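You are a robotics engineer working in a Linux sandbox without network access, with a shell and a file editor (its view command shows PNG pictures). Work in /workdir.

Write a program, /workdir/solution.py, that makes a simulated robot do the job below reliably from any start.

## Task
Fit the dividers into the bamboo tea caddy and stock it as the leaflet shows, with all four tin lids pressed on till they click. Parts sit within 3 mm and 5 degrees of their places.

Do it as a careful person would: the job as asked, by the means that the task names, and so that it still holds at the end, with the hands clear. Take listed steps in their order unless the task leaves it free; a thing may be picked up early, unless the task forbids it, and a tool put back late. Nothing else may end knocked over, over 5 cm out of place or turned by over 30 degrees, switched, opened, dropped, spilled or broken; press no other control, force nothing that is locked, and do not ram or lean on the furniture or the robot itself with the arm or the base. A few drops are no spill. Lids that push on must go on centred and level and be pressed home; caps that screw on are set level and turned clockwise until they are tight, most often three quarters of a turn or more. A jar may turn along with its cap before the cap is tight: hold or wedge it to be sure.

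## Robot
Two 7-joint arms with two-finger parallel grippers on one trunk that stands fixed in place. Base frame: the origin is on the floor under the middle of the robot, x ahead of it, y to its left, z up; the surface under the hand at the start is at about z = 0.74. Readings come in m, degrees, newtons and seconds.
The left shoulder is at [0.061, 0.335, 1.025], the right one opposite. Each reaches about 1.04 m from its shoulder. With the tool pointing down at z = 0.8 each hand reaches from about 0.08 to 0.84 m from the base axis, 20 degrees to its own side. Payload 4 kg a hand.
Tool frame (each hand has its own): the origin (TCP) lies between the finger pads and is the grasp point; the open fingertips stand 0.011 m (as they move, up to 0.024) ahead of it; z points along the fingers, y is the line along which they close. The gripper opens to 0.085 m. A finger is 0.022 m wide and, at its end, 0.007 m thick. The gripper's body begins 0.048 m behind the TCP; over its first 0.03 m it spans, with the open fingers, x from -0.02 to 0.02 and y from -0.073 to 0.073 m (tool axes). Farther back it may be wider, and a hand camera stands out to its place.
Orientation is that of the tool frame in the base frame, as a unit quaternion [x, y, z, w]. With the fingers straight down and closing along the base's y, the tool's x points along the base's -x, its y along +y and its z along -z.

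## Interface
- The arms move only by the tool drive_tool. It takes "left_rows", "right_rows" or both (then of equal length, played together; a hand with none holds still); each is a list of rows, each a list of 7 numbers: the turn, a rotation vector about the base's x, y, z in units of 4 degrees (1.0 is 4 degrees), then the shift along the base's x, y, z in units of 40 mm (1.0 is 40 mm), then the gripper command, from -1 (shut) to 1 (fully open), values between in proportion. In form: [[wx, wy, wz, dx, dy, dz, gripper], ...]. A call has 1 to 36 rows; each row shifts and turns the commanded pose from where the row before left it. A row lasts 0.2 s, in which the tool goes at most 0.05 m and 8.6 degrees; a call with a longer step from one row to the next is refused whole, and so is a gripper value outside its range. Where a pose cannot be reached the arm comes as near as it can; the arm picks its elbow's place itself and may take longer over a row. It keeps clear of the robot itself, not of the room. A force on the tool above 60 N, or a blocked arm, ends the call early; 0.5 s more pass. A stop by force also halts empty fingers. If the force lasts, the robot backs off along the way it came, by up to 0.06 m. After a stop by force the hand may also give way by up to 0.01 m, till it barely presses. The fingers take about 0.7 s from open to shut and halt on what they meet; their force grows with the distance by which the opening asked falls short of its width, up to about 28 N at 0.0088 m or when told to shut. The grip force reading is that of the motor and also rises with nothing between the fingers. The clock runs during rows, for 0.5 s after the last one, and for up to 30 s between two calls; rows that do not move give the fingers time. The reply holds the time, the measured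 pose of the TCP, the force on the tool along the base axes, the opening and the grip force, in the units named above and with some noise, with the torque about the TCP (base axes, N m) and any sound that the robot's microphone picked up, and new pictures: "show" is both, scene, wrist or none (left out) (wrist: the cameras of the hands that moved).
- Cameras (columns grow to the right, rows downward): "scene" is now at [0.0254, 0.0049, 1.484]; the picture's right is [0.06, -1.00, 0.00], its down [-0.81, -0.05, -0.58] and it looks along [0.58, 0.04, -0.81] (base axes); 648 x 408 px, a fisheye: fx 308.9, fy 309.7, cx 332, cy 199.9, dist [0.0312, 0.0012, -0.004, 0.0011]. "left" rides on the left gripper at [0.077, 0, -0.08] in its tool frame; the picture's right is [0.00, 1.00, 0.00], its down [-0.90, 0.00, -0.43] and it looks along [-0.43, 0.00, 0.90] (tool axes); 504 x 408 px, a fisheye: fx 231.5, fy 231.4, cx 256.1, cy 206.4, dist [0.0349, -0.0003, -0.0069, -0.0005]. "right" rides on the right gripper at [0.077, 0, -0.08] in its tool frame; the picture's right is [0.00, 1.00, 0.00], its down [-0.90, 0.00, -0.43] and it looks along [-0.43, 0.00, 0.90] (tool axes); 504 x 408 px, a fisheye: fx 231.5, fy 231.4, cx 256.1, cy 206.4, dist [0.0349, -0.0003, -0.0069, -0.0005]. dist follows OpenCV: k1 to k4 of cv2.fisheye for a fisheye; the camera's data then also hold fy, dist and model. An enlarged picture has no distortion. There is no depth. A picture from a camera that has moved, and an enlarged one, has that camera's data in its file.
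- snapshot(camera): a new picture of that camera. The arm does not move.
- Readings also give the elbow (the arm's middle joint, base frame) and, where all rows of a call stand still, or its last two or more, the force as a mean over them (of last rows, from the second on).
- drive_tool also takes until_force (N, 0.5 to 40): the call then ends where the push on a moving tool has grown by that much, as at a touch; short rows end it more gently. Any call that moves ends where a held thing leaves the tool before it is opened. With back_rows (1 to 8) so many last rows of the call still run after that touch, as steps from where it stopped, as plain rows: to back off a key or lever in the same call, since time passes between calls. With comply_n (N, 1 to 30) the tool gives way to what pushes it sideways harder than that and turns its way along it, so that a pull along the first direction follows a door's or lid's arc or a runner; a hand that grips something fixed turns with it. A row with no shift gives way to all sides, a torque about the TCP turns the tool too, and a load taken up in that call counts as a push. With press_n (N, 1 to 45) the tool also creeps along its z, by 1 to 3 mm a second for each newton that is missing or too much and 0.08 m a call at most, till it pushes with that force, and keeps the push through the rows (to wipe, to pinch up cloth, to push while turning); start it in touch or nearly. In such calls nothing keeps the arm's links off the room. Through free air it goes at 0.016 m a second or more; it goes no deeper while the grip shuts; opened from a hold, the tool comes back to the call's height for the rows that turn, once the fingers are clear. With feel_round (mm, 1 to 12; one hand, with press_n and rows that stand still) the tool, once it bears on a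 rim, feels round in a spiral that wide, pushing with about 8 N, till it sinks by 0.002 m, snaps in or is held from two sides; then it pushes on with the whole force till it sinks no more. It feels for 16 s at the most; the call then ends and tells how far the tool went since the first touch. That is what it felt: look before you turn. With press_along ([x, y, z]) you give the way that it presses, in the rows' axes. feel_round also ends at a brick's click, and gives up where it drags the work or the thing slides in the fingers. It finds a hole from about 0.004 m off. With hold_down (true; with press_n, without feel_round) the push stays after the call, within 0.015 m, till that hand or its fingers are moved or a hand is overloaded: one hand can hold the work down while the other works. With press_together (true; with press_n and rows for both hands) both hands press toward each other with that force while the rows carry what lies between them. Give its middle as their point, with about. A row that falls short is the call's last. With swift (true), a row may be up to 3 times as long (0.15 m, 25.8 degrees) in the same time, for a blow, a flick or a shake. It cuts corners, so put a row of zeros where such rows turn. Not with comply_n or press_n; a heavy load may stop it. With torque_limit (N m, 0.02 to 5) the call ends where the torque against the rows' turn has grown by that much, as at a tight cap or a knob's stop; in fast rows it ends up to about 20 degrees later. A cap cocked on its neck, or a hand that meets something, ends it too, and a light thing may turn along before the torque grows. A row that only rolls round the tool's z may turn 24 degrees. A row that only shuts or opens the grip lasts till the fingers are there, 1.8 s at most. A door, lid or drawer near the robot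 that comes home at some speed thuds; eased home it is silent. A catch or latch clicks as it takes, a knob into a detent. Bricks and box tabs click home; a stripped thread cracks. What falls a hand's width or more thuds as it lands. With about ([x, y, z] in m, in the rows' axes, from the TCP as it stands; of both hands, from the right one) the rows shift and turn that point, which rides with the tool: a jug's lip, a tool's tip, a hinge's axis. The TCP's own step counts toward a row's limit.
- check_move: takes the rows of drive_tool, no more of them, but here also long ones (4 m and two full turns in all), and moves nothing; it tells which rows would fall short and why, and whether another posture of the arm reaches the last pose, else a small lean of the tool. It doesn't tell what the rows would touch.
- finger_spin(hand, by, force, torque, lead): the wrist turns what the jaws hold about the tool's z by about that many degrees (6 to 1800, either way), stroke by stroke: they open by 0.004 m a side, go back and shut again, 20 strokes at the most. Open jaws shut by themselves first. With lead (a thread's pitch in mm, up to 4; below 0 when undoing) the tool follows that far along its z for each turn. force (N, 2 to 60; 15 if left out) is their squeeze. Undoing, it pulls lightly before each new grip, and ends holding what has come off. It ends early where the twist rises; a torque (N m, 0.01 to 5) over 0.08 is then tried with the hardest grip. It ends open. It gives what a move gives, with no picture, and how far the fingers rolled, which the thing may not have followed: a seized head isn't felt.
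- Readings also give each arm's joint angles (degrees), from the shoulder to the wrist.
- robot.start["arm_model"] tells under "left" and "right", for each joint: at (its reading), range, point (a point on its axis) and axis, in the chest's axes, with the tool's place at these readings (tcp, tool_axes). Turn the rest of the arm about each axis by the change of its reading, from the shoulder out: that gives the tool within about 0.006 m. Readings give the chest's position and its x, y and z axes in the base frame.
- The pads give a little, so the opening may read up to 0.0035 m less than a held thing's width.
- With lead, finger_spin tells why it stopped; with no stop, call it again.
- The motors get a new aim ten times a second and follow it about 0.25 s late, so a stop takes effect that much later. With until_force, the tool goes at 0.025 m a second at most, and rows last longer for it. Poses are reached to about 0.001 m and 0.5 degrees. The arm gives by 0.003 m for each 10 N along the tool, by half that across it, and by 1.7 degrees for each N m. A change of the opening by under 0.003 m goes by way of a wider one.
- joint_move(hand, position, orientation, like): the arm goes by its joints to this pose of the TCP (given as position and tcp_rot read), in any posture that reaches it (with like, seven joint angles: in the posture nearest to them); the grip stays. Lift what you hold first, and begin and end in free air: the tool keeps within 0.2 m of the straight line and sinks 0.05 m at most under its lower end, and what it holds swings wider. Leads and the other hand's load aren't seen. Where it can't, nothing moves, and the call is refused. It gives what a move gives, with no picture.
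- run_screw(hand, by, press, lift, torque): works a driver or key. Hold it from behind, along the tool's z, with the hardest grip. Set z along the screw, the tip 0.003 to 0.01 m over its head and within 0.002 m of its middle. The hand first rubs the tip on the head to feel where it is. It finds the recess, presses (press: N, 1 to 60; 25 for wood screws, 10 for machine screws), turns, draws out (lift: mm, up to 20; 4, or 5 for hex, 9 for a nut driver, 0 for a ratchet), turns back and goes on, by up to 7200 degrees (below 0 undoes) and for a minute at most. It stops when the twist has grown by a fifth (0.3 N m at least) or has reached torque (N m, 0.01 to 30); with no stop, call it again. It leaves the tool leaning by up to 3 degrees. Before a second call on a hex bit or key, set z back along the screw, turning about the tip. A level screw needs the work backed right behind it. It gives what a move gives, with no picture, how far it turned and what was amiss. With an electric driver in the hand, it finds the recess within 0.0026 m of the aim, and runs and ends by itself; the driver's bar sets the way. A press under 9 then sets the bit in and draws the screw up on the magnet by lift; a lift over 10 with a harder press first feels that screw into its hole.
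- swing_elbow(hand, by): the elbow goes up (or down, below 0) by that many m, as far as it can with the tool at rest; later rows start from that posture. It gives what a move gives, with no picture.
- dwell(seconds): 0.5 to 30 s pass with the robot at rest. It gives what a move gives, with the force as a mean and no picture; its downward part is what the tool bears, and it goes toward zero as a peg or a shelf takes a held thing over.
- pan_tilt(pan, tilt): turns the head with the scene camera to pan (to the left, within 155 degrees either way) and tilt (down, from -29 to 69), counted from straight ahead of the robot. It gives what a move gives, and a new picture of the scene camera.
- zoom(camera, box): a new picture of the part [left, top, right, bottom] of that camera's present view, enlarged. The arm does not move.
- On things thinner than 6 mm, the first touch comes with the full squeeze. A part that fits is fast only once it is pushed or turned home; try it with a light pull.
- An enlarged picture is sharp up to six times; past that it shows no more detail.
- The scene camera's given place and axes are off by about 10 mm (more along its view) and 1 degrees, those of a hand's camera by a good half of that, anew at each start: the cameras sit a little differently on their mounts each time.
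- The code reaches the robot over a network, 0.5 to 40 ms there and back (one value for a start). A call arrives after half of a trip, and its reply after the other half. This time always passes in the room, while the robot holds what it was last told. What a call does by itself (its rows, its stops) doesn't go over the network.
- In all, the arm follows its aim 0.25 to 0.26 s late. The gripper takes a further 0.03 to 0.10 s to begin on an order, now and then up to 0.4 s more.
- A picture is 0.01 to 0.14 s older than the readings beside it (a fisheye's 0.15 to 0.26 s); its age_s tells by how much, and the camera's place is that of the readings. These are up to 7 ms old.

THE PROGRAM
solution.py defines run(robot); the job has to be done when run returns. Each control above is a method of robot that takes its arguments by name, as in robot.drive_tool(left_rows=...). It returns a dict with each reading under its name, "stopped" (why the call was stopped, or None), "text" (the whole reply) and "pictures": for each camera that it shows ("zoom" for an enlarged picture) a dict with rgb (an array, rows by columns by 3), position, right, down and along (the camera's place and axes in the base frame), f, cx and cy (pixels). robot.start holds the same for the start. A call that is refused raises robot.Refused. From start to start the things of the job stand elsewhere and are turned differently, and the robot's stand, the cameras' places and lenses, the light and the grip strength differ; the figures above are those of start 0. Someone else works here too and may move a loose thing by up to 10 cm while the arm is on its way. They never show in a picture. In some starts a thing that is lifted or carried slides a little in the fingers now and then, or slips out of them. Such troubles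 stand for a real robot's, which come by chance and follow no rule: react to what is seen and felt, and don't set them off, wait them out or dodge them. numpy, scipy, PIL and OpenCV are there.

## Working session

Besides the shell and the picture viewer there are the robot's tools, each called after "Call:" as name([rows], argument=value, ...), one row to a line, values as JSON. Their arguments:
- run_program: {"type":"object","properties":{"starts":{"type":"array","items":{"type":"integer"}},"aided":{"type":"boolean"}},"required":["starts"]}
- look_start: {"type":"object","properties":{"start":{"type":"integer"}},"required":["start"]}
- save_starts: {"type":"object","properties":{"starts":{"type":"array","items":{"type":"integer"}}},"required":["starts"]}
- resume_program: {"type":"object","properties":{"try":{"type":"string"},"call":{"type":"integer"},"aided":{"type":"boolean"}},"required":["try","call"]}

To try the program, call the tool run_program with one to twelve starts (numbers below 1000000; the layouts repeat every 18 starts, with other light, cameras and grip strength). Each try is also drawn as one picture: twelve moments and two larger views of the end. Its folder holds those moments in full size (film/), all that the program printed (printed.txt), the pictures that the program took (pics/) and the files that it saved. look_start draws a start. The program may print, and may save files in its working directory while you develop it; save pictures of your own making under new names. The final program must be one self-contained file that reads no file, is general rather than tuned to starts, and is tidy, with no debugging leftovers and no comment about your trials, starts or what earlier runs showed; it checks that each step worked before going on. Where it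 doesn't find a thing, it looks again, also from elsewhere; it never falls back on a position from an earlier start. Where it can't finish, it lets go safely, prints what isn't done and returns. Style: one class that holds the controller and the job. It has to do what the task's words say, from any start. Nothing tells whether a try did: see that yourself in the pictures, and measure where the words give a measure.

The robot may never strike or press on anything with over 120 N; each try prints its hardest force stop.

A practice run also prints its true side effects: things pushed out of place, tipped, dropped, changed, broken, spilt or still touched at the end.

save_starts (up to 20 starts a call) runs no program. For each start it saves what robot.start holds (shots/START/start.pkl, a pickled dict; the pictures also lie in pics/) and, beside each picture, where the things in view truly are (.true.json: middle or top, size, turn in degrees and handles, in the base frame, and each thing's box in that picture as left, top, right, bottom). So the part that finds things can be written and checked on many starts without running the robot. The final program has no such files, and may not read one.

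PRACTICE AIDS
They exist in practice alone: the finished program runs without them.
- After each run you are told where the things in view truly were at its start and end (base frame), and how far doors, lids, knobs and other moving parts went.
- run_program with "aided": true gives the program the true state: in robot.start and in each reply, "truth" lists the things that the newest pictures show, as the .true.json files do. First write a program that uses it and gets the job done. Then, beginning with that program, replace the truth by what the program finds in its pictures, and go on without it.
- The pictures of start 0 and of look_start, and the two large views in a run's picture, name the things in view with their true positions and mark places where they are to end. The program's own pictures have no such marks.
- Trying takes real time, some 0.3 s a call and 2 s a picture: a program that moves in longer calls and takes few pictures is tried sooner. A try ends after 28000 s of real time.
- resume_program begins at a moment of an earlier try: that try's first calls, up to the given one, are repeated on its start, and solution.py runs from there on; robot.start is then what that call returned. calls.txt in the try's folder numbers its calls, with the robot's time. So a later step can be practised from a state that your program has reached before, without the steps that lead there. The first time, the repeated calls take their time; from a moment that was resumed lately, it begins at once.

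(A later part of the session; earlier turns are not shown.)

```bash
cd /workdir; sed -n 420,900p main.py
```

```text
def new_thing(name, F=None):
    """F is where it stands. Once it is in the caddy, place is where it sits there and goal where it belongs."""
    return NS(name=name, kind=KINDS[name], F=F, place=None, goal=None)


# ---------------------------------------------------------------- pictures

def project(view, points, camera=None):
    """The pixels at which points show in a view, or would with its camera in another frame."""
    F = view.F if camera is None else camera
    v = (points - F[:3, 3]) @ F[:3, :3]
    if view.dist is None:
        return v[..., :2] / np.maximum(v[..., 2:], 1e-3) * view.f + view.c
    r = np.hypot(v[..., 0], v[..., 1]) + 1e-12
    angle = np.arctan2(r, v[..., 2])
    bent = angle * np.polyval([*view.dist[::-1], 1], np.minimum(angle ** 2, 2))
    return v[..., :2] * (bent / r)[..., None] * view.f + view.c


def sample(image, pixels):
    grid = pixels.reshape(len(pixels), -1, 2).astype(np.float32)
    values = cv2.remap(image, grid, None, cv2.INTER_LINEAR, borderMode=cv2.BORDER_REPLICATE)
    return values.reshape(*pixels.shape[:-1], -1)


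def visible(view, points, solids, margin):
    """Which points lie in the picture, hidden neither by the fingers nor by the solids."""
    pixels = project(view, points)
    seen = (pixels > 5).all(1) & (pixels < np.array(view.rgb.shape[1::-1]) - 6).all(1)
    if view.dist is not None:
        seen &= np.hypot(*(pixels - view.c).T) < 1.06 * view.f[0]
    for F, solid, grow in [(*s, 0) for s in view.fingers] + [(*s, margin) for s in solids]:
        into = inverse(F)
        eye = apply(into, view.F[:3, 3])
        ray = apply(into, points[seen]) - eye + 1e-9
        a, b = ((solid.middle + s * (solid.half + grow) - eye) / ray for s in (1, -1))
        enter, leave = np.minimum(a, b).max(1), np.maximum(a, b).min(1)
        seen[seen] = (enter > leave) | (enter > 1) | (leave < 0)
    return seen


def trace(view, wire, F, spread, solids, margin):
    """Where a wire's edges should show in a view, and how each of the six small steps shifts them."""
    points, along, face, other = placed(wire, F).swapaxes(0, 1)
    eye = view.F[:3, 3] - points
    keep = ((face * eye).sum(1) > 0) != ((other * eye).sum(1) > 0)
    facing = keep.sum()
    keep[keep] = visible(view, points[keep], solids, margin)
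    if keep.sum() < 8:
        return None
    local, pixels = wire[keep, 0], project(view, points[keep])
    tangent = project(view, points[keep] + along[keep] * 1e-4) - pixels
    tangent /= np.linalg.norm(tangent, axis=1, keepdims=True) + 1e-12
    normal = tangent[:, ::-1] * [1, -1]
    shifts = [((project(view, apply(F @ nudge(step / 100), local)) - pixels) * normal).sum(1) * 100
              for step in np.diag(spread)]
    return NS(view=view, local=local, pixels=pixels, tangent=tangent, normal=normal, shifts=np.stack(shifts, 1),
              share=len(local) / facing)


def contrast(track, reach):
    """The strength of an edge across each traced point, at every half pixel out to the reach."""
    across = np.arange(-2 * reach - 2, 2 * reach + 3)[:, None, None] / 2
    beside = np.array([[-1.5], [0], [1.5]])
    pixels = track.pixels[:, None, None] + across * track.normal[:, None, None] + beside * track.tangent[:, None, None]
    colours = sample(track.view.rgb, pixels).mean(2)
    return np.linalg.norm(colours[:, 4:] - colours[:, :-4], axis=2)


def nearest_edges(strength, guess):
    """For each point, the offset in pixels of the edge nearest to the guess, and its weight."""
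    offsets = (np.arange(strength.shape[1]) - strength.shape[1] // 2) / 2
    inner = strength[:, 1:-1]
    peak = (inner >= strength[:, 2:]) & (inner > strength[:, :-2])
    i = (peak * inner * np.exp(-((offsets[1:-1] - guess[:, None]) / 2.1) ** 2)).argmax(1)
    k = np.arange(len(strength))
    a, b, c = strength[k, i], strength[k, i + 1], strength[k, i + 2]
    found = offsets[i + 1] + np.clip((a - c) / np.minimum(a - 2 * b + c, -1e-6) / 4, -.5, .5)
    return found, peak[k, i] * b ** 2 / (b ** 2 + 150) / (1 + ((found - guess) / .6) ** 2)


def best_step(strength, shifts, reach):
    """A coarse-to-fine random search for the step that lays most points on edges."""
    random = np.random.default_rng(0)
    every = len(strength) // 400 + 1
    gain, shifts = strength[::every] / (strength[::every] + 20), shifts[::every]
    pool = np.zeros((1, 6))
    for scale, count in ((1.2, 4000), (.5, 2000), (.25, 1500), (.12, 1000), (.06, 600), (.03, 600)):
        blurred = gaussian_filter1d(gain, np.clip(scale * reach / 4, .5, 4), axis=1)
        pool = np.vstack([pool, random.choice(pool, count) + scale * random.normal(size=(count, 6)) * shifts.any(0)])
        index = np.clip(2 * (pool @ shifts.T + reach) + .5, 0, 4 * reach).astype(int)
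        score = blurred[np.arange(len(gain)), index].mean(1) - .002 * (pool ** 2).sum(1)
        pool = pool[np.argsort(-score)[:25]]
    return pool[0]


def fit(wire, F, views, spread, solids=(), margin=.002):
    """Lays a wire on the edges in the views. The spread is how far off F may be, as a step of nudge."""
    spread, total = np.array(spread, float), np.zeros(6)
    for stage in range(3):
        tracks = [t for t in (trace(v, wire, F, spread, list(solids), margin) for v in views) if t]
        if not tracks:
            return NS(F=F, quality=0., count=0, tracks=[])
        shifts = np.vstack([t.shifts for t in tracks])
        reach = 5 if stage else int(np.clip(3 * np.linalg.norm(shifts, axis=1).max(), 5, 70))
        strength = np.vstack([contrast(t, reach) for t in tracks])
        step = np.zeros(6) if stage else best_step(strength, shifts, reach)
        for _ in range(4):
            found, weight = nearest_edges(strength, shifts @ step)
            weighted = shifts.T * weight
            step = np.linalg.solve(weighted @ shifts + np.eye(6), weighted @ found - total)
        total += step
        F = F @ nudge(step * spread)
    cuts = np.cumsum([len(t.local) for t in tracks])[:-1]
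    for t, offset, w in zip(tracks, np.split(found, cuts), np.split(weight, cuts)):
        t.found, t.weight = t.pixels + offset[:, None] * t.normal, w
    return NS(F=F, quality=weight.mean(), count=len(weight), tracks=tracks)


def gains_for(views):
    """The gains that undo a camera's exposure and colour cast. Floor and fingers, the dark things, are a warm grey."""
    pixels = np.vstack([v.raw[::2, ::2].reshape(-1, 3) for v in views]).astype(np.float32)
    dark = pixels[(pixels.min(1) > 15) & (pixels.max(1) < 110)]
    return (1.06, 1, .9) / np.median(dark / dark[:, 1:2], axis=0) * 190 / np.percentile(pixels[:, 1], 85)


def develop(view, gains):
    view.rgb = np.minimum(view.raw * gains, 255).astype(np.float32)
    return view


def likeness(hsv, colour):
    """How near each pixel comes to a colour, from 0 to 1."""
    hue, tolerance, s0, s1, v0, v1 = colour
    h, s, v = np.moveaxis(hsv, -1, 0)
    off = np.maximum((abs(wrap(h - hue)) - tolerance) / 8, np.maximum.reduce([s0 - s, s - s1, v0 - v, v - v1]) / .1)
    return np.clip(1 - off, 0, 1)


def agreement(cues, F, views, solids):
    """How well the colours in the views suit the cues of a thing at F, from 0 to 1; one half if none is seen."""
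    matches = []
    for c in cues:
        points, _, face, _ = placed(c.wire, F).swapaxes(0, 1)
        total, count = 0., 1e-4
        for view in views if c.colour else ():
            eye = view.F[:3, 3] - points
            seen = visible(view, points, solids, 0) & ((face * eye).sum(1) > .5 * np.linalg.norm(eye, axis=1))
            hsv = cv2.cvtColor(sample(view.rgb, project(view, points)[None]) / 255, cv2.COLOR_RGB2HSV)[0]
            total, count = total + c.sign * (likeness(hsv, c.colour) - .5) @ seen, count + seen.sum()
        if count > 1:
            matches.append(.55 + .9 * total / count)
    return np.prod(matches) ** (1 / len(matches)) if matches else .5


def level_grid(area, z, cell):
    y, x = np.mgrid[area[1]:area[3]:cell, area[0]:area[2]:cell]
    return np.dstack([x, y, np.full_like(x, z)])


def from_above(view, grid, solids):
    """A view redrawn on a level grid: each cell's weight, its colour, and its edge as a doubled angle."""
    coarse = grid[1::3, 1::3]
    eye = view.F[:3, 3] - coarse
    weight = np.clip(eye[..., 2] / np.linalg.norm(eye, axis=2) - .3, 0, 1) ** 3
    weight[weight > 0] *= visible(view, coarse[weight > 0], solids, .006)
    rgb = sample(view.rgb, project(view, grid))
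    gx, gy = cv2.Scharr(rgb, -1, 1, 0) / 16, cv2.Scharr(rgb, -1, 0, 1) / 16
    edge = np.dstack([(gx * gx - gy * gy).sum(2), 2 * (gx * gy).sum(2)])
    weight = cv2.resize(weight.astype(np.float32), grid.shape[1::-1], interpolation=cv2.INTER_NEAREST_EXACT)
    return NS(weight=weight[..., None], hsv=cv2.cvtColor(rgb / 255, cv2.COLOR_RGB2HSV),
              edge=edge / (np.linalg.norm(edge, axis=2, keepdims=True) + 600))


def evidence(cues, views, area, z, solids, cell):
    """Yields each cue with a level map of what speaks for it in all the views. What is hidden counts one half."""
    for height in {c.wire[0, 0, 2] for c in cues}:
        level = [c for c in cues if c.wire[0, 0, 2] == height]
        grid, total, sums = level_grid(area, z + height, cell), 1e-4, [0.] * len(level)
        for view in views:
            seen = from_above(view, grid, solids)
            total = total + seen.weight
            for i, c in enumerate(level):
                match = c.sign * (likeness(seen.hsv, c.colour)[..., None] - .5) if c.colour else seen.edge
                sums[i] += seen.weight * match
        for c, summed in zip(level, sums):
            yield c, .5 + summed / total if c.colour else np.dstack([.5e-4 / total, summed / total])


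def search(kind, views, area, z, solids=(), cell=.002, yaws=None, count=1):
    """The likeliest places of a kind of thing in an area, best first."""
    maps = list(evidence(kind.cues, views, area, z, list(solids), cell))
    size = max(np.hypot(*c.wire[:, 0, :2].T).max() for c in kind.cues)
    r, best, best_yaw = int(size / cell) + 2, 0., 0.
    for yaw in np.arange(0, max(kind.turn, 1), np.degrees(1.5 * cell / size)) if yaws is None else yaws:
        score = 1.
        for c, layers in maps:
            at = np.round(apply(frame(yaw=yaw), c.wire[:, 0]) / cell).astype(int) + r
            tx, ty, _ = apply(frame(yaw=yaw), c.wire[:, 1]).T
            match = 0.
            for layer, value in zip(cv2.split(layers), (1., ty * ty - tx * tx, -2 * tx * ty)):
                kernel = np.zeros((2 * r + 1, 2 * r + 1), np.float32)
                np.add.at(kernel, (at[:, 1], at[:, 0]), value / len(at))
                match = match + cv2.filter2D(layer, -1, kernel, borderType=cv2.BORDER_CONSTANT)
            score = score * np.maximum(match, 0)
        best, best_yaw = np.maximum(best, score), np.where(score > best, yaw, best_yaw)
    places, grid = [], level_grid(area, z, cell)
    for _ in range(count):
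        peak = np.unravel_index(best.argmax(), best.shape)
        places.append(NS(score=best[peak] ** (1 / len(maps)), F=frame(grid[peak], best_yaw[peak])))
        best[np.linalg.norm(grid - grid[peak], axis=2) < .025] = 0
    return places


def around(F, radius):
    x, y = F[:2, 3]
    return x - radius, y - radius, x + radius, y + radius


def overlaps(kind, F, solids):
    """Whether a part at F would reach well into one of the solids."""
    points = apply(F @ kind.rest, np.vstack([skin(s, .005) for s in kind.upright.solids]))
    return any(distance(points, G, solid).min() < -.005 for G, solid in solids)


def grasp_of(kind, lean, offset):
    """The hand's frame in the frame of a thing that it grips from above."""
    slope = np.sin(np.radians(lean))
    tip = [offset + .008 * slope, 0, kind.height - kind.depth + .011 * abs(slope)]
    return frame(tip, pitch=-lean) @ frame(fingertip(kind.width) * UP)


def askew(kind, F, goal):
    """How far a thing at F is turned from the nearest pose in which it looks as it does at the goal."""
    return wrap(yaw_of(F) - yaw_of(goal), kind.turn) if kind.turn else 0.


def turns_of(kind):
    """The turns about its upright axis at which a thing can be gripped."""
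    return np.arange(0, 360, min(kind.turn, 180) or 15)


# ---------------------------------------------------------------- the job

class TeaCaddyJob:
    """A step that fails raises RuntimeError and is tried again; a thing that is nowhere raises LookupError."""

    LEANS = (0, 10, 20, 30, 40)
    CLEAR = .145              # over the table: what moves above this passes over everything but the leaflet
    RISE = .052               # straight travel that frees a part from the caddy, or the fingers from a part
    ALLOWED = .002            # a part that is farther off its place is centred again
    BACK = .09                # how far from a part the hand that takes it over has its first look
    TABLE_AREA = (.2, -.74, 1.1, .84)

    def __init__(self, robot):
        self.robot = robot
        self.now = robot.start
        self.mount = {camera: np.eye(4) for camera in ('left', 'right', 'scene')}
        self.gap = {hand: OPEN for hand in SHOULDER}
        self.gains, self.aim, self.parked = {}, {}, set()
        self.table = TABLE
        self.things, self.tried = [], []
        self.caddy = self.held = self.lost = None

    # ------------------------------------------------------------ moving

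    def pose(self, hand):
        F = frame(self.now[hand + '_position'])
        F[:3, :3] = Rotation.from_quat(self.now[hand + '_tcp_rot']).as_matrix()
        return F @ TOOL

    def station(self, hand):
        return station_of(hand, self.aim[hand])

    def drive(self, hand, stations, rest=0, **options):
        """Sends one row for each station, and rows of rest after them. False if the move was cut short."""
        grip, rows, aims = 2 * self.gap[hand] / OPEN - 1, [], [self.aim[hand]]
        for station in stations:
            aim, goal = aims[-1].copy(), hand_frame(station)
            shift = np.round(goal[:3, 3] - aim[:3, 3], 4)
            turn = np.round(Rotation.from_matrix(goal[:3, :3] @ aim[:3, :3].T).as_rotvec(degrees=True), 1)
            aim[:3, 3] += shift
            aim[:3, :3] = Rotation.from_rotvec(turn, degrees=True).as_matrix() @ aim[:3, :3]
            aims.append(aim)
            rows.append([*turn / 4, *shift / .04, grip])
        rows += [[0, 0, 0, 0, 0, 0, grip]] * rest
        self.parked.discard(hand)
        for first in range(0, len(rows), 36):
            self.now = self.robot.drive_tool(**{hand + '_rows': rows[first:first + 36]}, **options)
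            self.aim[hand], pose, stop = aims[min(first + 36, len(stations))], self.pose(hand), self.now['stopped']
            if stop and 'now the measured one' in stop:
                self.aim[hand] = pose
            elif stop:
                self.aim[hand] = min(aims, key=lambda aim: np.linalg.norm((aim - pose)[:3, 3]))
                self.aim[hand][2, 3] = pose[2, 3]
            self.check_grip()
            if stop:
                return False
        return True

    def check_grip(self):
        """Notes a held part as lost once the fingers have closed farther than it allows."""
        held = self.held
        if held and self.now[held.hand + '_finger_gap'] < held.least_gap:
            held.thing.F = self.pose(held.hand) @ held.F
            self.lost, self.held = held.thing, None
            raise RuntimeError(f'the {held.thing.name} slipped out of the fingers')

    def move(self, hand, way, step=.04, rest=0):
        """Moves through free air, by way of the stations. At rest, a miss beyond the usual scatter is allowed for."""
        if not self.drive(hand, paced([self.station(hand), *way], step, eased=True), rest):
            raise RuntimeError(f"the {hand} hand was stopped on its way: {self.now['stopped']}")
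        miss = inverse(self.aim[hand]) @ self.pose(hand)
        shift, turn = miss[:3, 3] * 1000, Rotation.from_matrix(miss[:3, :3]).as_rotvec(degrees=True)
        if np.linalg.norm(shift) > 20:
            self.aim[hand] = self.pose(hand)
            raise RuntimeError(f'the {hand} hand fell short')
        if rest:
            self.aim[hand] = self.aim[hand] @ nudge(np.r_[shift - shift.clip(-1, 1), turn - turn.clip(-.45, .45)])

    def feel(self, hand, way, force, step=.004):
        """Moves slowly and stops at a touch. True if nothing was touched."""
        return self.drive(hand, paced([self.station(hand), *way], step), until_force=force)

    def set_gap(self, hand, gap):
        self.gap[hand] = float(np.clip(gap, 0, OPEN))
        self.drive(hand, [], rest=4)

    def holds(self, hand):
        return self.held is not None and self.held.hand == hand

    def safe_height(self, hand):
        return self.table + self.CLEAR + (max(-self.held.F[2, 3], .025) if self.holds(hand) else .025)

    def rise(self, hand, rest=0):
        if self.station(hand)[2] < self.safe_height(hand) - .005:
            self.move(hand, column(hand, self.station(hand), self.safe_height(hand))[1:], .02, rest)

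    def travel(self, hand, station, alone=True):
        """Goes to a station, in a natural posture if the hand is empty. If alone, the other arm is parked first."""
        if alone:
            self.park(OTHER[hand])
        if not self.holds(hand) and self.wound_up(hand, 55):
            self.park(hand)
        direct = hand not in self.parked
        self.cross(hand, station)
        if direct and not self.holds(hand) and self.wound_up(hand, 80):
            self.park(hand)
            self.cross(hand, station)

    def cross(self, hand, station):
        """Goes to a station high over the table and round the leaflet."""
        self.rise(hand)
        start, points = self.station(hand), hand_skin(self.gap[hand])
        if self.holds(hand):
            points = np.vstack([points, self.held.skin])
        for pull in (0, .06, .12, .2, .3):
            way = [blend(start, station, t, pull) for t in np.linspace(0, 1, 25)[1:]]
            if all(self.near_leaflet(s, points) < 2 for s in way[:-1]):
                return self.move(hand, way, rest=3)
        raise RuntimeError('the leaflet is in the way')

    def near_leaflet(self, station, points):
        return crowding(apply(hand_frame(station), points), self.solids(only='leaflet'))

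    def wound_up(self, hand, limit):
        _, shoulder, upper_arm, _, forearm, wrist, _ = self.now[hand + '_joint angles']
        return abs(upper_arm) > limit or abs(forearm) > limit + 20 or shoulder < -10 or wrist < 5

    def park(self, hand):
        """Takes an empty hand out to its own side, and unwinds the arm there if its posture has drifted."""
        if hand in self.parked:
            return
        station = np.array([.3, .62 * SIDE[hand], 1.08, 50 * SIDE[hand], 0, 0])
        if hand in self.aim:
            with suppress(RuntimeError):
                self.cross(hand, station)
        arrived = hand in self.aim and np.linalg.norm(self.pose(hand)[:3, 3] - station[:3]) < .02
        if not arrived or self.wound_up(hand, 25):
            for lean in (0, 45, 80):
                F = hand_frame(station) @ frame(HAND * UP, pitch=-lean) @ frame(-HAND * UP)
                place, turn = list(F[:3, 3]), list(Rotation.from_matrix((F @ TOOL)[:3, :3]).as_quat())
                with suppress(self.robot.Refused):
                    self.now = self.robot.joint_move(hand=hand, position=place, orientation=turn, like=POSTURE)
                    break
            self.aim[hand] = self.pose(hand)
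            self.move(hand, [station])
        self.parked.add(hand)

    # ------------------------------------------------------------ seeing

    def look(self, camera):
        """A new view: the picture, the camera's lens and calibrated frame, and the fingers that hide part of it."""
        picture = self.robot.snapshot(camera=camera)['pictures'][camera]
        given = frame(picture['position'])
        given[:3, :3] = Rotation.from_matrix(np.c_[picture['right'], picture['down'], picture['along']]).as_matrix()
        view = NS(camera=camera, raw=np.asarray(picture['rgb']), given=given, F=given @ self.mount[camera],
                  f=np.array([picture['f'], picture['fy']]), c=np.array([picture['cx'], picture['cy']]),
                  dist=picture['dist'], fingers=self.fingers_of(camera) if camera in SHOULDER else [])
        return develop(view, self.gains[camera] if camera in self.gains else gains_for([view]))

    def fingers_of(self, hand):
        return [(self.pose(hand), s) for s in fingers(max(self.now[hand + '_finger_gap'], 0))]

    def solids(self, *without, only=None):
        things = [t for t in self.things if only in (None, t.name) and not any(t is w for w in without)]
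        return [(t.F, s) for t in things for s in t.kind.solids]

    def look_from(self, hand, station):
        """A picture from a station, or from as near to it as the arm and the leaflet allow."""
        station = within_reach(hand, station)
        station[0] += max(.25 - wrist_of(station)[0], 0)
        while self.near_leaflet(station, hand_skin(OPEN)):
            station[0] -= .03
        self.gap[hand] = OPEN
        self.travel(hand, station)
        return self.look(hand)

    def overview(self, hand, heading=0):
        """Pictures straight down on this hand's half of the table."""
        return [self.look_from(hand, np.array([x, y * SIDE[hand], self.table + .31, heading, 25, 0]))
                for x, y in ((.36, .5), (.74, .48), (.74, .16), (.36, .16))]

    def views_round(self, F, hand=None):
        """Pictures of a place from five sides, with the nearer hand unless one is named."""
        middle, views = np.r_[F[:2, 3], self.table + RIM], []
        hand = hand or min(SHOULDER, key=lambda hand: np.linalg.norm(middle - SHOULDER[hand]))
        for turn, lean, span in ((-100, 5, .24), (-45, 25, .28), (0, 15, .2), (45, 0, .27), (100, 15, .23)):
            heading = bearing(hand, middle) + turn
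            place = middle + apply(frame(yaw=heading, pitch=-lean), [span / 4 - .077, 0, span - .08])
            place[2] = max(place[2], self.table + self.CLEAR + .04)
            views.append(self.look_from(hand, np.r_[place, heading, lean, 0]))
        return views

    def calibrate(self, camera, views, fixed=None):
        """Finds how a camera sits on its mount from its pictures of the caddy's rim. Returns the caddy's frame."""
        kind = self.caddy.kind
        yaws = yaw_of(self.caddy.F) + np.arange(-8, 9, 2)
        found = [search(kind, [v], around(self.caddy.F, .24), self.table, cell=.004, yaws=yaws)[0] for v in views]
        fits = [fit(kind.wire, f.F, [v], [4, 4, 8, .7, .7, 1.5]) for f, v in zip(found, views)]
        base = max(fits, key=lambda f: f.quality).F if fixed is None else fixed
        base, free = frame([*base[:2, 3], self.table], yaw_of(base)), float(fixed is None)
        x = np.zeros(10)        # the caddy's shift and turn, then the camera's step on its mount

        def caddy_at(x):
            return base @ nudge(free * np.r_[x[:3], 0, 0, x[3]])

        def errors(x):
            misses, good = [], .7 * max(f.quality for f in fits)
            for t in (t for f in fits if f.quality > good for t in f.tracks):
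                miss = project(t.view, apply(caddy_at(x), t.local), t.view.given @ nudge(x[4:])) - t.found
                misses.append((miss * t.normal).sum(1) * np.sqrt(t.weight))
            return np.concatenate([*misses, x / [100, 100, 3, 30, 30, 30, 30, 3, 3, 3]])

        for scale in (2, .3, .3):
            x = least_squares(errors, x, loss='cauchy', f_scale=scale).x
            residue = np.median(abs(errors(x)))
            self.mount[camera] = nudge(x[4:])
            for v in views:
                v.F = v.given @ self.mount[camera]
            fits = [fit(kind.wire, caddy_at(x), [v], [1.5, 1.5, 1.5, .2, .2, .3]) for v in views]
        F = caddy_at(x)
        if residue > .3 or min(f.quality for f in fits) < .3 or abs(F[2, 3] - TABLE) > .015:
            raise RuntimeError(f'the {camera} camera does not see the caddy in one place')
        return max((F, F @ HALF_TURN), key=lambda G: fit(kind.ring, G, views, [.5, .5, 1, 0, 0, 0]).quality)

    def scan(self, name, area, least, **options):
        """Looks for a large thing with the scene camera, turning the head until it shows."""
        for pan, tilt in ((0, 48), (25, 55), (-25, 55), (0, 38)):
            self.robot.pan_tilt(pan=pan, tilt=tilt)
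            self.robot.dwell(seconds=.5)
            found, = search(KINDS[name], [self.look('scene')], area, self.table, **options)
            if found.score > least:
                return new_thing(name, found.F)
        raise RuntimeError(f'the {name} is not to be seen')

    def find_leaflet(self):
        return self.scan('leaflet', (.4, -.7, 1.3, .7), .5, cell=.006, yaws=np.arange(-30, 31, 2))

    def survey(self):
```

```bash
cd /workdir; sed -n 900,1230p main.py
```

```text
    def survey(self):
        """Calibrates the cameras on the empty caddy, then finds every part."""
        for hand in SHOULDER:
            self.park(hand)
        self.caddy = self.scan('caddy', self.TABLE_AREA, .62, cell=.004)
        self.things, views = [self.caddy, self.find_leaflet()], []
        for hand in SHOULDER:
            wide = self.overview(hand)
            self.gains[hand] = gains_for(wide)
            close = self.views_round(self.caddy.F, hand)
            self.caddy.F = self.calibrate(hand, close)
            self.table = self.caddy.F[2, 3]
            for v in wide:
                develop(v, self.gains[hand]).F = v.given @ self.mount[hand]
            views += wide + close
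            self.park(hand)
        self.calibrate('scene', [self.look('scene')], fixed=self.caddy.F)
        self.things[1] = board = self.find_leaflet()
        board.F = fit(board.kind.wire, board.F, views, [12, 12, 0, 0, 0, 2]).F
        for name in sorted((step[0] for step in STEPS), key=list(KINDS).index):
            thing = new_thing(name)
            if not self.locate(thing, views, self.TABLE_AREA):
                self.seek(thing)
            self.things.append(thing)
        return True

    def locate(self, thing, views, area):
        """Looks for a thing standing in an area and, if it is there, takes its place from the views."""
        kind, others, best = thing.kind, self.solids(thing), 0.
        cell, least = (.003, .72) if kind.family == 'divider' else (.002, .58)
        for place in search(kind, views, area, self.table + .002, others, cell, count=5):
            if place.score > least:
                result = fit(kind.wire, place.F, views, [2, 2, 2, 0, 0, 2 * bool(kind.turn)], others)
                if result.quality > .25 and place.score * result.quality > best:
                    thing.F, best = result.F, place.score * result.quality
        return best > 0

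    def locate_fallen(self, thing, views, area, least):
        """Looks for a thing in an area, standing or lying, level or aslant, on the table or on top of other things."""
        others, best = self.solids(thing), least
        for kind in (thing.kind.upright, *thing.kind.upright.fallen):
            for height in (.002, .024, .046, .07):
                for place in search(kind, views, area, self.table + height, others, .003, count=4):
                    ends = (place.F, place.F @ HALF_TURN) if kind.turn == 360 else (place.F,)
                    fits = [fit(kind.wire, F, views, kind.leeway, others, .005) for F in ends]
                    result = max(fits, key=lambda f: f.quality * agreement(kind.marks, f.F, views, others))
                    result = fit(kind.wire, result.F, views, kind.leeway / 2, others, .005)
                    seen = min(sum(t.share for t in result.tracks) / 3, 1)
                    merit = result.quality * seen * agreement(kind.cues, result.F, views, others)
                    if merit > best and result.F[2, 3] > self.table - .006 and not overlaps(kind, result.F, others):
                        best, thing.kind, thing.F = merit, kind, result.F
        return best > least

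    def seek(self, thing):
        """Finds a thing that is not in its place: round that place first, then all over the table from other sides."""
        for heading, least in ((0, .42), (35, .36), (-35, .28))[thing.F is None:]:
            if heading:
                views = self.overview('left', heading) + self.overview('right', -heading)
                if not self.locate_fallen(thing, views, self.TABLE_AREA, .15):
                    continue
            for _ in range(2):
                before, views = thing.F, self.views_round(thing.F)
                if not self.locate_fallen(thing, views, around(before, .35), least):
                    break
                if apart(thing.F, before) < .08:
                    return self.follow_moved(views[2])
        raise LookupError(f'the {thing.name} is nowhere to be seen')

    def in_its_place(self, thing, view):
        """Whether the view shows a thing where it is believed to be; None if that place is hidden."""
        kind, others = thing.kind, self.solids(thing)
        outline = apply(thing.F, kind.cues[0].wire[:, 0])
        eye = view.F[:3, 3] - outline.mean(0)
        if eye[2] < .6 * np.linalg.norm(eye) or visible(view, outline, others, .006).mean() < .6:
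            return None
        result = fit(kind.wire, thing.F, [view], [1, 1, 1, 0, 0, 1], others)
        if result.quality > .55 and apart(result.F, thing.F) < .005:
            return True
        area = around(thing.F, np.linalg.norm(outline - outline.mean(0), axis=1).max() + .03)
        places = search(kind, [view], area, thing.F[2, 3], others, yaws=[yaw_of(thing.F)], count=3)
        return any(p.score > .55 and apart(p.F, thing.F) < .008 for p in places)

    def follow_moved(self, view):
        """Finds the loose parts again that the view no longer shows in their places. True if there were any."""
        moved = False
        for thing in self.loose():
            if self.in_its_place(thing, view) is False:
                before = thing.F
                if self.locate(thing, [view], around(before, .15 + thing.kind.solids[0].half[0])):
                    moved |= apart(thing.F, before) > .005 or abs(askew(thing.kind, thing.F, before)) > 5
        return moved

    def stocked(self):
        return [t for t in self.things if t.place is not None]

    def loose(self):
        """The parts that are neither in the caddy nor in a hand."""
        return [t for t in self.things[2:] if t.place is None and not (self.held and t is self.held.thing)]

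    def fit_caddy(self, view, spread):
        """Lays the caddy's rim, together with the top edges of what is in it, on a view."""
        caddy = self.caddy
        wire = np.vstack([caddy.kind.wire, *[placed(t.kind.cues[0].wire, t.place) for t in self.stocked()]])
        return fit(wire, caddy.F, [view], [spread, spread, .7, .1, .1, spread / 3], self.solids(), margin=-.001)

    def move_caddy(self, F):
        self.caddy.F = frame(F[:3, 3], yaw_of(F))
        for thing in self.stocked():
            thing.F = self.caddy.F @ thing.place

    def follow_caddy(self, *views):
        """Takes the caddy's place from the first view; the others help if it has to be searched for."""
        caddy, result = self.caddy, self.fit_caddy(views[0], 2)
        if result.quality < .35:
            before, others = caddy.F, self.solids(caddy, *self.stocked())
            yaws = yaw_of(before) + np.arange(-60, 61, 1.5)
            found, = search(caddy.kind, views, around(before, .3), self.table, others, .003, yaws)
            self.move_caddy(found.F)
            result = self.fit_caddy(views[0], 3)
            if result.quality < .35:
                self.move_caddy(before)
                raise RuntimeError('the caddy is not where it was')
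        self.move_caddy(result.F)

    def watch(self, hand, F):
        """Posts the free hand beside the other one, where it sees a part on its way to F from the side."""
        posts, axis = [], np.outer(np.linspace(0, HAND, 8), UP)
        busy = np.vstack([apply(G, axis) for G in (self.pose(OTHER[hand]), F @ inverse(self.held.F))])
        for angle in SIDE[hand] * np.arange(50, 181, 10):
            out = frame(yaw=angle)[:3, 0]
            for lean in (55, 45, 35):
                height = self.table + self.CLEAR + .26 - .004 * lean
                station = np.r_[F[:2, 3] + .26 * out[:2], height, angle - SIDE[hand] * 180, lean, 0]
                between = np.linalg.norm(apply(hand_frame(station), axis)[:, None] - busy, axis=2).min()
                near = self.near_leaflet(station, hand_skin(OPEN)) + max(.24 - between, 0) / .01
                posts.append((strain(hand, station) + near + 5 * (out @ F[:3, 0]) ** 2 - lean / 30, station))
        try:
            self.travel(hand, min(posts, key=lambda post: post[0])[1], alone=False)
        except RuntimeError:        # short of its post, the hand still sees enough
            if self.now['stopped'] or not self.held:
                raise

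    def inspect(self, base):
        """Measures how the held part sits in the fingers and, in the same pictures, where its base is."""
        held, caddy, thing = self.held, self.caddy, self.held.thing
        views, pose = [self.look(held.hand)], self.pose(held.hand)
        thing.F = pose @ held.F
        if base:
            side = self.look(OTHER[held.hand])
            side.fingers += views[0].fingers
            views.append(side)
            self.follow_caddy(*views)
            side.F = caddy.F @ inverse(self.fit_caddy(side, 1.5).F) @ side.F
        if base and base is not caddy:
            base.F = fit(base.kind.wire, base.F, views, [.7, .7, 0, 0, 0, 0], self.solids(base)).F
            base.place = inverse(caddy.F) @ base.F
        turn = .4 * bool(thing.kind.turn)
        fits = [fit(thing.kind.wire, pose @ F, views, [reach, .4, 1.5 * reach, .3, reach, turn], self.solids(thing))
                for F in (held.gripped, held.F) for reach in (1.5, 7)]
        thing.F = max(fits, key=lambda f: f.count * (f.quality - .3)).F
        held.F = inverse(pose) @ thing.F

    # ------------------------------------------------------------ planning

    def approach(self, kind, F, hand, grasp, room, solids):
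        """The cheapest way for a hand to come down on a thing at F or to set it down there. Ways tried cost more."""
        own, best = hand_skin(kind.width, kind.width + room), NS(cost=np.inf)
        laden = np.vstack([own, apply(inverse(grasp), np.vstack([skin(s, .008) for s in kind.solids]))])
        solids = [(G, s) for G, s in solids if apart(G @ frame(s.middle), F) < .3 + np.hypot(*s.half[:2])]
        top = self.table + self.CLEAR + max(grasp[2, 3], .025)
        for turn in turns_of(kind):
            station = station_of(hand, F @ frame(yaw=turn) @ grasp)
            cost = strain(hand, station + self.RISE * LIFT) + (station[5] / 25) ** 2
            cost += sum((abs(station - s) < [.02, .02, .02, 20, 15, 15]).all() for s in self.tried)
            if cost < best.cost:
                way, points = column(hand, station, top), apply(hand_frame(station), own)
                cost += strain(hand, way[-1]) / 4
                cost += crowding(points, solids) if points[:, 2].min() > self.table - .004 else np.inf
            if cost < best.cost:
                drawn_in = [s for s in way if np.hypot(*(s - station)[:2]) > .002]
                cost += max([crowding(apply(hand_frame(s), laden), solids) for s in drawn_in], default=0)
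            if cost < best.cost:
                best = NS(cost=cost, turn=turn, station=station)
        return best

    def meeting(self, giver, kind, hold, grasp):
        """The cheapest way for a hand that holds a lying thing to offer it to the other one. The two hands form a V."""
        own = [(np.eye(4), s) for s in HAND_BODY + fingers(kind.width + .015)]
        taker, points, best = OTHER[giver], hand_skin(kind.upright.width, kind.upright.width + .02), NS(cost=np.inf)
        for turn in turns_of(kind.upright)[::1 if kind.upright.turn else 2]:
            way = [hold @ kind.rest @ frame(back * UP, turn) @ grasp for back in np.linspace(0, self.BACK, 4)]
            swept = np.vstack([apply(F, points) for F in (*way, frame(-.03 * UP) @ way[0])])
            near = crowding(swept, own)
            if near < best.cost:
                axis = way[0][:3, 2]
                up, across = (v / np.linalg.norm(v) for v in (UP + axis + 1e-6, SIDE[giver] * (UP - axis)))
                vee = np.eye(4)
                vee[:3, :3] = np.cross(across, up), across, up
                for yaw, roll in np.mgrid[-50:51:25, -15:16:15].reshape(2, -1).T:
                    F = frame([.5, 0, self.table + self.CLEAR + .07], yaw, -10, roll) @ vee
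                    cost = near + (yaw / 60) ** 2 + strain(giver, station_of(giver, F))
                    cost += max(strain(taker, station_of(taker, F @ G)) for G in (way[0], way[-1]))
                    if cost < best.cost:
                        best = NS(cost=cost, turn=turn, station=station_of(giver, F))
        return best

    def grasps(self, kind):
        return [(grasp_of(kind, lean, offset), (lean / 20) ** 2) for lean in self.LEANS for offset in kind.offsets]

    def picks(self, thing, solids):
        """Every grip in which a thing can be taken from where it is."""
        for hand in SHOULDER:
            for grasp, cost in self.grasps(thing.kind):
                for room, penalty in ((.02, 0), (.012, 1)):
                    pick = self.approach(thing.kind, thing.F, hand, grasp, room, solids)
                    if pick.cost < np.inf:
                        yield NS(thing=thing, hand=hand, grasp=grasp, room=room, pick=pick, first=None, aside=None,
                                 cost=pick.cost + penalty + cost)
                        break

    def plans(self, thing, solids):
        """Every way to get a thing upright into a hand. One that has fallen is first picked up by the other hand."""
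        picks = sorted(self.picks(thing, solids), key=lambda p: p.cost)
        if thing.kind is thing.kind.upright:
            return picks
        plans = []
        for hand in SHOULDER:
            for first in [p for p in picks if p.hand != hand][:3]:
                hold = inverse(frame(yaw=first.pick.turn) @ first.grasp)
                for grasp, cost in self.grasps(thing.kind.upright):
                    cost += first.cost + self.meeting(first.hand, thing.kind, hold, grasp).cost
                    plans.append(NS(thing=thing, hand=hand, grasp=grasp, first=first, aside=None, cost=cost))
        return sorted(plans, key=lambda p: p.cost)

    def plan(self, thing, goal, *without):
        """The cheapest single move of a thing to a goal."""
        solids = self.solids(thing, *without)
        return self.cheapest(self.plans(thing, solids), goal, solids)

    def cheapest(self, plans, goal, solids):
        """The plan that costs least once the way to set the thing down at the goal is added."""
        best = NS(cost=np.inf)
        for plan in plans:
            if plan.cost < best.cost:
                put = self.approach(plan.thing.kind.upright, goal, plan.hand, plan.grasp, .012, solids)
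                best = min(best, NS(**{**vars(plan), 'put': put, 'cost': plan.cost + put.cost}), key=lambda p: p.cost)
        return best

    def bare_spots(self, kind):
        """Level, empty places on the table, those nearest to the middle of the robot's reach first."""
        for hand in SHOULDER:
            self.park(hand)
        grid = level_grid((.28, -.6, .86, .66), self.table, .004)
        seen = from_above(self.look('scene'), grid, self.solids())
        bare = (seen.weight[..., 0] > 0) & (np.linalg.norm(seen.edge, axis=2) < .4) & (seen.hsv[..., 2] > .4)
        room = cv2.distanceTransform(np.pad(bare, 1).astype(np.uint8), cv2.DIST_L2, 5)[1:-1, 1:-1] * .004
        spots, size = [], max(s.half[:2].max() for s in kind.solids)
        for spot in sorted(grid[room > min(1.5 * size, size + .015) + .006], key=lambda p: np.hypot(p[0] - .5, p[1])):
            if all(np.linalg.norm(spot - other) > .04 for other in spots):
                spots.append(spot)
        return [frame(spot, yaw_of(self.caddy.F)) for spot in spots]

    def plan_aside(self, thing, worth):
        """The cheapest move of a thing to a bare spot; worth tells the cost of what follows, with the thing there."""
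        solids, before, best, options = self.solids(thing), (thing.F, thing.kind), NS(cost=np.inf), 0
        plans = self.plans(thing, solids)
        for goal in self.bare_spots(thing.kind.upright) if plans else ():
            plan = self.cheapest(plans, goal, solids)
            if plan.cost < best.cost:
                thing.F, thing.kind = goal, thing.kind.upright
                plan.cost, plan.aside = plan.cost + worth(), goal
                thing.F, thing.kind = before
                best = min(best, plan, key=lambda p: p.cost)
            options += best.cost < np.inf
            if options >= 6:
                break
        return best

    def ways_out(self, thing, solids):
        return min((p.cost for p in self.picks(thing, solids)), default=np.inf)

    def moves(self, parts, goal):
        """The moves that get one of the parts nearer to a goal, in the order in which they are preferred."""
        movable = [t for t in self.loose() if t.kind.family != 'divider']
        in_place = [(goal, s) for s in parts[0].kind.upright.solids]
        for other in movable:        # a part that this one would shut in is taken out first
            solids = self.solids(other)
            shut_in = other.name != parts[0].name and not any(self.picks(other, solids + in_place))
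            if shut_in and any(self.picks(other, solids)):
                yield self.plan_aside(other, lambda: self.ways_out(other, solids + in_place))
        yield min((self.plan(thing, goal) for thing in parts), key=lambda p: p.cost)
        for thing in parts:          # a part that no grip takes all the way is set down in between
            if thing.kind.family != 'divider':
                yield self.plan_aside(thing, lambda: self.plan(thing, goal).cost)
        for thing in parts:          # a neighbour of the part or of its goal that is in the way is set aside
            near = [t for t in movable if t is not thing and min(apart(t.F, thing.F), apart(t.F, goal)) < .22]
            for other in near:
                if self.plan(thing, goal, other).cost < np.inf:
                    yield self.plan_aside(other, lambda: self.plan(thing, goal).cost)
            for other in near:
                if self.ways_out(thing, self.solids(thing, other)) < self.ways_out(thing, self.solids(thing)):
                    yield self.plan_aside(other, lambda: self.ways_out(thing, self.solids(thing)))

    # ------------------------------------------------------------ handling

    def aim_at(self, plan, view):
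        """Measures the thing of a plan anew. Returns its frame, turned to suit the grip, and how well it showed."""
        thing, kind = plan.thing, plan.thing.kind
        result = fit(kind.wire, thing.F, [view], [2, 2, 1, 0, 0, 1.5 * bool(kind.turn)], self.solids(thing))
        thing.F = result.F
        frames = [thing.F @ frame(yaw=turn) for turn in turns_of(kind)]
        best = min(frames, key=lambda F: abs(station_of(plan.hand, F @ plan.grasp)[3] - plan.pick.station[3]))
        return best, result.quality

    def grip(self, plan):
        """Closes the fingers on the thing of a plan, after a look from afar and one from close by."""
        if plan.first:
            self.grip(plan.first)
            return self.hand_over(plan)
        thing, hand, kind = plan.thing, plan.hand, plan.thing.kind
        self.gap[hand] = kind.width + plan.room
        self.travel(hand, column(hand, plan.pick.station, self.safe_height(hand))[-1])
        view = self.look(hand)
        if thing.place is not None:
            self.follow_caddy(view)
        elif self.follow_moved(view):
            raise RuntimeError('something has been moved')
        elif self.in_its_place(thing, view) is False:
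            self.seek(thing)
            raise RuntimeError(f'the {thing.name} was not in its place')
        F, from_far = self.aim_at(plan, view)
```

```bash
cd /workdir; sed -n 1230,1525p main.py
```

```text
        F, from_far = self.aim_at(plan, view)
        over, before = station_of(hand, F @ frame((kind.depth + .008) * UP) @ plan.grasp), thing.F
        self.tried.append(plan.pick.station)
        self.move(hand, column(hand, over, self.safe_height(hand))[::-1], .02, rest=3)
        F, from_near = self.aim_at(plan, self.look(hand))
        if from_near < .45 * from_far:
            thing.F = before
            raise RuntimeError(f'the {thing.name} is no longer under the hand')
        self.close_on(thing, kind, F, hand, plan.grasp)
        if kind is not kind.upright:
            self.held.F = self.held.gripped = self.held.F @ inverse(F) @ thing.F

    def close_on(self, thing, kind, F, hand, grasp):
        """Brings the open fingers down round a thing at F and shuts them."""
        way = [station_of(hand, F @ frame(back * UP) @ grasp) for back in (.8 * kind.depth + .006, 0)]
        if not self.feel(hand, way, 6) and (inverse(F @ grasp) @ self.pose(hand))[2, 3] > .004:
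            raise RuntimeError(f'the fingers met something beside the {thing.name}')
        self.set_gap(hand, kind.width - kind.squeeze)
        least = max(kind.width - .0045, .002)
        if not least < self.now[hand + '_finger_gap'] < kind.width + .004:
            raise RuntimeError(f'the fingers missed the {thing.name}')
        hold = inverse(self.pose(hand)) @ F
        hold = frame([hold[0, 3], 0, hold[2, 3]], pitch=np.degrees(np.arcsin(hold[0, 2])))
        thing.kind, thing.place = kind, None
        self.held = NS(thing=thing, hand=hand, F=hold, gripped=hold, least_gap=least, origin=F,
                       skin=apply(hold, np.vstack([skin(s, .01) for s in kind.solids])))

    def hand_over(self, plan):
        """Passes the lying part that one hand holds to the other, which checks that it is offered the top end."""
        thing, lying, giver, taker, held = plan.thing, plan.thing.kind, self.held.hand, plan.hand, self.held
        kind = lying.upright
        self.move(giver, [self.station(giver) + .015 * LIFT], .008)
        for _ in range(3):
            meeting = self.meeting(giver, lying, held.F, plan.grasp)
            if meeting.cost == np.inf:
                break
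            self.travel(giver, meeting.station)
            F = self.held_frame() @ lying.rest @ frame(yaw=meeting.turn)
            self.gap[taker] = kind.width + .02
            self.travel(taker, station_of(taker, F @ frame(self.BACK * UP) @ plan.grasp), alone=False)
            F, view = self.offered(kind, F, taker, 4)
            G = F @ frame(yaw=-meeting.turn) @ inverse(lying.rest)
            if agreement(lying.marks, G @ HALF_TURN, [view], []) > agreement(lying.marks, G, [view], []) + .3:
                held.F = held.gripped = held.F @ HALF_TURN
                continue
            try:
                self.move(taker, [station_of(taker, F @ frame((kind.depth + .008) * UP) @ plan.grasp)], .02, rest=3)
                self.close_on(thing, kind, self.offered(kind, F, taker, 2)[0], taker, plan.grasp)
            except RuntimeError:
                self.back_off(taker, kind)
                raise
            self.held.origin = None
            return self.back_off(giver, lying)
        raise RuntimeError(f'the {thing.name} could not be handed over')

    def offered(self, kind, F, hand, spread):
        """Measures where the part is that the other hand offers at about F."""
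        view = self.look(hand)
        view.fingers += self.fingers_of(OTHER[hand])
        return fit(kind.wire, F, [view], np.array([1, 1, .7, .3, .3, .3 * bool(kind.turn)]) * spread).F, view

    def back_off(self, hand, kind):
        self.set_gap(hand, kind.width + .015)
        self.move(hand, [station_of(hand, self.aim[hand] @ frame((kind.depth + .04) * UP))], .015)

    def held_frame(self):
        return self.pose(self.held.hand) @ self.held.F

    def station_for(self, F):
        """The station that brings the held part to F."""
        return station_of(self.held.hand, F @ inverse(self.held.F))

    def put(self, base, place):
        """Carries the held part to a place in the frame of its base, or, with no base, to a place on the table."""
        thing, hand = self.held.thing, self.held.hand
        fitting = thing.kind.family if base else None

        def target(height=0.):
            return frame(height * UP) @ (base.F @ place if base else place)

        self.move(hand, [self.station(hand) + .015 * LIFT], .008)
        self.travel(hand, column(hand, self.station_for(target()), self.safe_height(hand))[-1])
        if base:
            self.watch(OTHER[hand], target())
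        self.inspect(base)
        entry = .02 if fitting == 'lid' else self.RISE
        self.move(hand, column(hand, self.station_for(target(entry)), self.safe_height(hand))[::-1], .02, rest=3)
        for _ in range(4):
            self.inspect(base)
            self.move(hand, [self.station_for(target(entry - .004))], .004)
            if fitting == 'divider':
                self.slot_in(hand, target())
            elif self.feel(hand, [self.station_for(target(.01))], 5):
                self.feel(hand, [self.station_for(target(-.008))], 4, .0015)
            left = (self.held_frame() - target())[2, 3]
            if left < (.004 if fitting in ('divider', 'lid') else .012) and (fitting != 'lid' or self.press_on(base)):
                return
            self.move(hand, [self.station(hand) + .01 * LIFT, self.station_for(target(entry))], .01, rest=3)
        raise RuntimeError(f'the {thing.name} does not go in')

    def slot_in(self, hand, target):
        """Dips one end of a divider into its groove, slides it home there, levels it and pushes it down."""
        half, rim = self.held.thing.kind.solids[0].half[0], RIM - FLOOR
        dip = np.degrees(.011 / 2 / half)

        def at(along, height, pitch):
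            return self.station_for(target @ frame([half + along, 0, height], pitch=pitch) @ frame([-half, 0, 0]))

        self.move(hand, [at(-.002, rim + .01, dip)], .003)
        if not self.feel(hand, [at(-.002, rim - .006, dip)], 7, .003):
            return
        self.drive(hand, paced([self.station(hand), at(.001, rim - .006, dip)], .0015))
        if self.feel(hand, [at(.001, rim - .007, 0), at(.001, .005, 0)], 12, .003):
            self.feel(hand, [at(.0005, -.005, 0)], 8, .0015)

    def press_on(self, tin):
        """Presses the held lid home. True if it clicked; the hand then holds the shut tin."""
        held = self.held
        for force in (22, 20):
            self.feel(held.hand, [self.station(held.hand) - .015 * LIFT], force, .0015)
            if any(sound in self.now.get('heard', '') for sound in ('snap', 'click')):
                self.things = [t for t in self.things if t is not held.thing]
                tin.kind, tin.place = KINDS['shut tin'], None
                held.thing, held.origin = tin, tin.F
                held.F = held.gripped = held.F @ frame(-LID_SEAT * UP)
                return True
        return False

    def settle(self):
        """Sets the held part down anew in its compartment until the readings have it in the middle."""
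        thing, hand, lead = self.held.thing, self.held.hand, np.zeros(3)
        goal = self.caddy.F @ thing.goal
        for attempt in range(5):
            F = self.held_frame()
            miss, turn = (F - goal)[:3, 3] * [1, 1, 0], askew(thing.kind, F, goal)
            if np.linalg.norm(miss) < .0007 + .0001 * attempt and abs(turn) < 1.5:
                return
            lead -= .4 * miss * bool(attempt)
            station = self.station_for(frame([*(goal[:3, 3] + lead)[:2], F[2, 3]], yaw_of(F) - turn))
            self.move(hand, [self.station(hand) + .004 * LIFT, station + .004 * LIFT], .003)
            self.feel(hand, [station - .008 * LIFT], 3, .0015)

    def release(self):
        """Lets go of the held part where it stands and takes the hand up."""
        thing, hand, F, self.held = self.held.thing, self.held.hand, self.held_frame(), None
        thing.F = frame(F[:3, 3], yaw_of(F))
        self.set_gap(hand, thing.kind.width + .012)
        self.move(hand, [self.station(hand) + (thing.kind.depth + .005) * LIFT], .012)
        self.rise(hand, rest=3)

    def leave_in_caddy(self):
        """Centres the held part and lets go of it. Returns how far it then is off its place."""
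        thing, hand = self.held.thing, self.held.hand
        if thing.kind.play:
            self.settle()
        self.release()
        view = self.look(hand)
        self.follow_caddy(view)
        return self.misfit(thing, [view])

    def misfit(self, thing, views):
        """Measures how far a part is off its goal, a degree counting as 0.6 mm; infinite if it is not down in it."""
        kind = thing.kind
        result = fit(kind.wire, thing.F, views, [2, 2, 1.5, .5, .5, 2 * bool(kind.turn)], self.solids(thing))
        found = inverse(self.caddy.F) @ result.F
        place = frame([*apply(found, kind.height / 2 * UP)[:2], thing.goal[2, 3]], yaw_of(found))
        off = max(apart(place, thing.goal), abs(askew(kind, place, thing.goal)) * .0006)
        seated = abs((found - place)[2, 3]) < .004 and off < (.0035 if kind.family == 'divider' else .007)
        if result.quality < .2 or not seated:
            thing.F, thing.place = result.F, None
            return np.inf
        thing.F, thing.place = self.caddy.F @ place, place
        return off * kind.play

    def put_away(self):
        """Sets the held part down where it came from, or else on a bare spot."""
        held = self.held

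        def places():
            if held.origin is not None:
                yield held.origin
            yield from self.bare_spots(held.thing.kind)

        for F in places():
            put = self.approach(held.thing.kind, F, held.hand, inverse(held.F), .012, self.solids(held.thing))
            if put.cost < np.inf:
                self.put(None, F @ frame(yaw=put.turn))
                return self.release()
        raise RuntimeError(f'there is no room to set the {held.thing.name} down')

    def free(self, hand):
        """Opens an empty hand that is down among the things a little, and takes it straight up."""
        if hand in self.aim and self.station(hand)[2] < self.safe_height(hand) - .005:
            self.set_gap(hand, np.clip(self.now[hand + '_finger_gap'] + .012, self.gap[hand], self.gap[hand] + .022))
            self.rise(hand, rest=3)

    def recover(self):
        """Clears up after a failed move: a part still held is set down, and one that slipped out is found again."""
        if self.held:
            self.put_away()
        for hand in SHOULDER:
            self.free(hand)
        if self.lost:
            self.seek(self.lost)
            self.lost = None
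        for hand in SHOULDER:
            self.park(hand)

    # ------------------------------------------------------------ the steps

    def persist(self, attempt, tries):
        """Repeats an attempt until it returns True."""
        for tried in range(tries):
            try:
                if tried:
                    self.recover()
                if attempt():
                    return
            except (RuntimeError, self.robot.Refused) as trouble:
                print(f'Trying again: {trouble}.')
        raise LookupError(f'{tries} tries failed')

    def stock(self, parts, base, place):
        """Brings one of the parts to a place in the frame of its base."""
        def attempt():
            if base.kind is KINDS['shut tin']:
                return True
            plan = next((p for p in self.moves(parts, base.F @ place) if p.cost < np.inf), None)
            if plan is None:
                self.seek(parts[0])
                raise RuntimeError(f'there was no way to bring the {parts[0].name}')
            self.grip(plan)
            if plan.aside is not None:
                self.put(None, plan.aside @ frame(yaw=plan.put.turn))
                return self.release()
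            plan.thing.goal = place
            self.tried.append(plan.put.station)
            self.put(base, place @ frame(yaw=plan.put.turn))
            parts[:] = [plan.thing]
            return self.leave_in_caddy() < np.inf

        self.tried = []
        self.persist(attempt, 12)

    def review(self):
        """Looks at the stocked caddy from all round and corrects what is off its place. True if nothing was."""
        caddy = self.caddy
        for hand in SHOULDER:
            self.park(hand)
        views = self.views_round(caddy.F)
        self.follow_caddy(*views[::-1])
        self.move_caddy(fit(caddy.kind.wire, caddy.F, views, [1.5, 1.5, .7, .1, .1, .5], self.solids(caddy)).F)
        misfits = [(t, self.misfit(t, views)) for t in self.things if t.goal is not None and t.kind.family != 'divider']
        for thing, off in misfits:
            if off == np.inf:
                self.stock([thing], caddy, thing.goal)
            elif off > self.ALLOWED:
                plan = self.plan(thing, thing.F)
                if plan.cost < np.inf:
                    self.grip(plan)
                    self.leave_in_caddy()
        return all(off <= self.ALLOWED for _, off in misfits)

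    def stand_clear(self):
        """Sets down what a hand still holds, if need be right under it, and parks both arms."""
        troubles = suppress(RuntimeError, self.robot.Refused)
        with troubles:
            if self.held:
                self.put_away()
        with troubles:
            if self.held:
                hand, height = self.held.hand, self.held_frame()[2, 3] - self.table
                self.feel(hand, [self.station(hand) - (height + .005) * LIFT], 5)
                self.release()
        for hand in SHOULDER:
            with troubles:
                self.free(hand)
                self.park(hand)

    def run(self):
        """Does the leaflet's steps in their order and checks the result."""
        to_do = [name for name, _, _ in STEPS] + ['the last check']
        try:
            self.persist(self.survey, 3)
            for name, base, place in STEPS:
                parts = [t for t in self.loose() if t.name == name]
                self.stock(parts, next(t for t in self.things if t.name == base), place)
                to_do.pop(0)
            self.persist(self.review, 4)
        except LookupError as trouble:
            print(f'Stopped: {trouble}. Not done:', ', '.join(to_do))
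        self.stand_clear()


def run(robot):
    TeaCaddyJob(robot).run()
```

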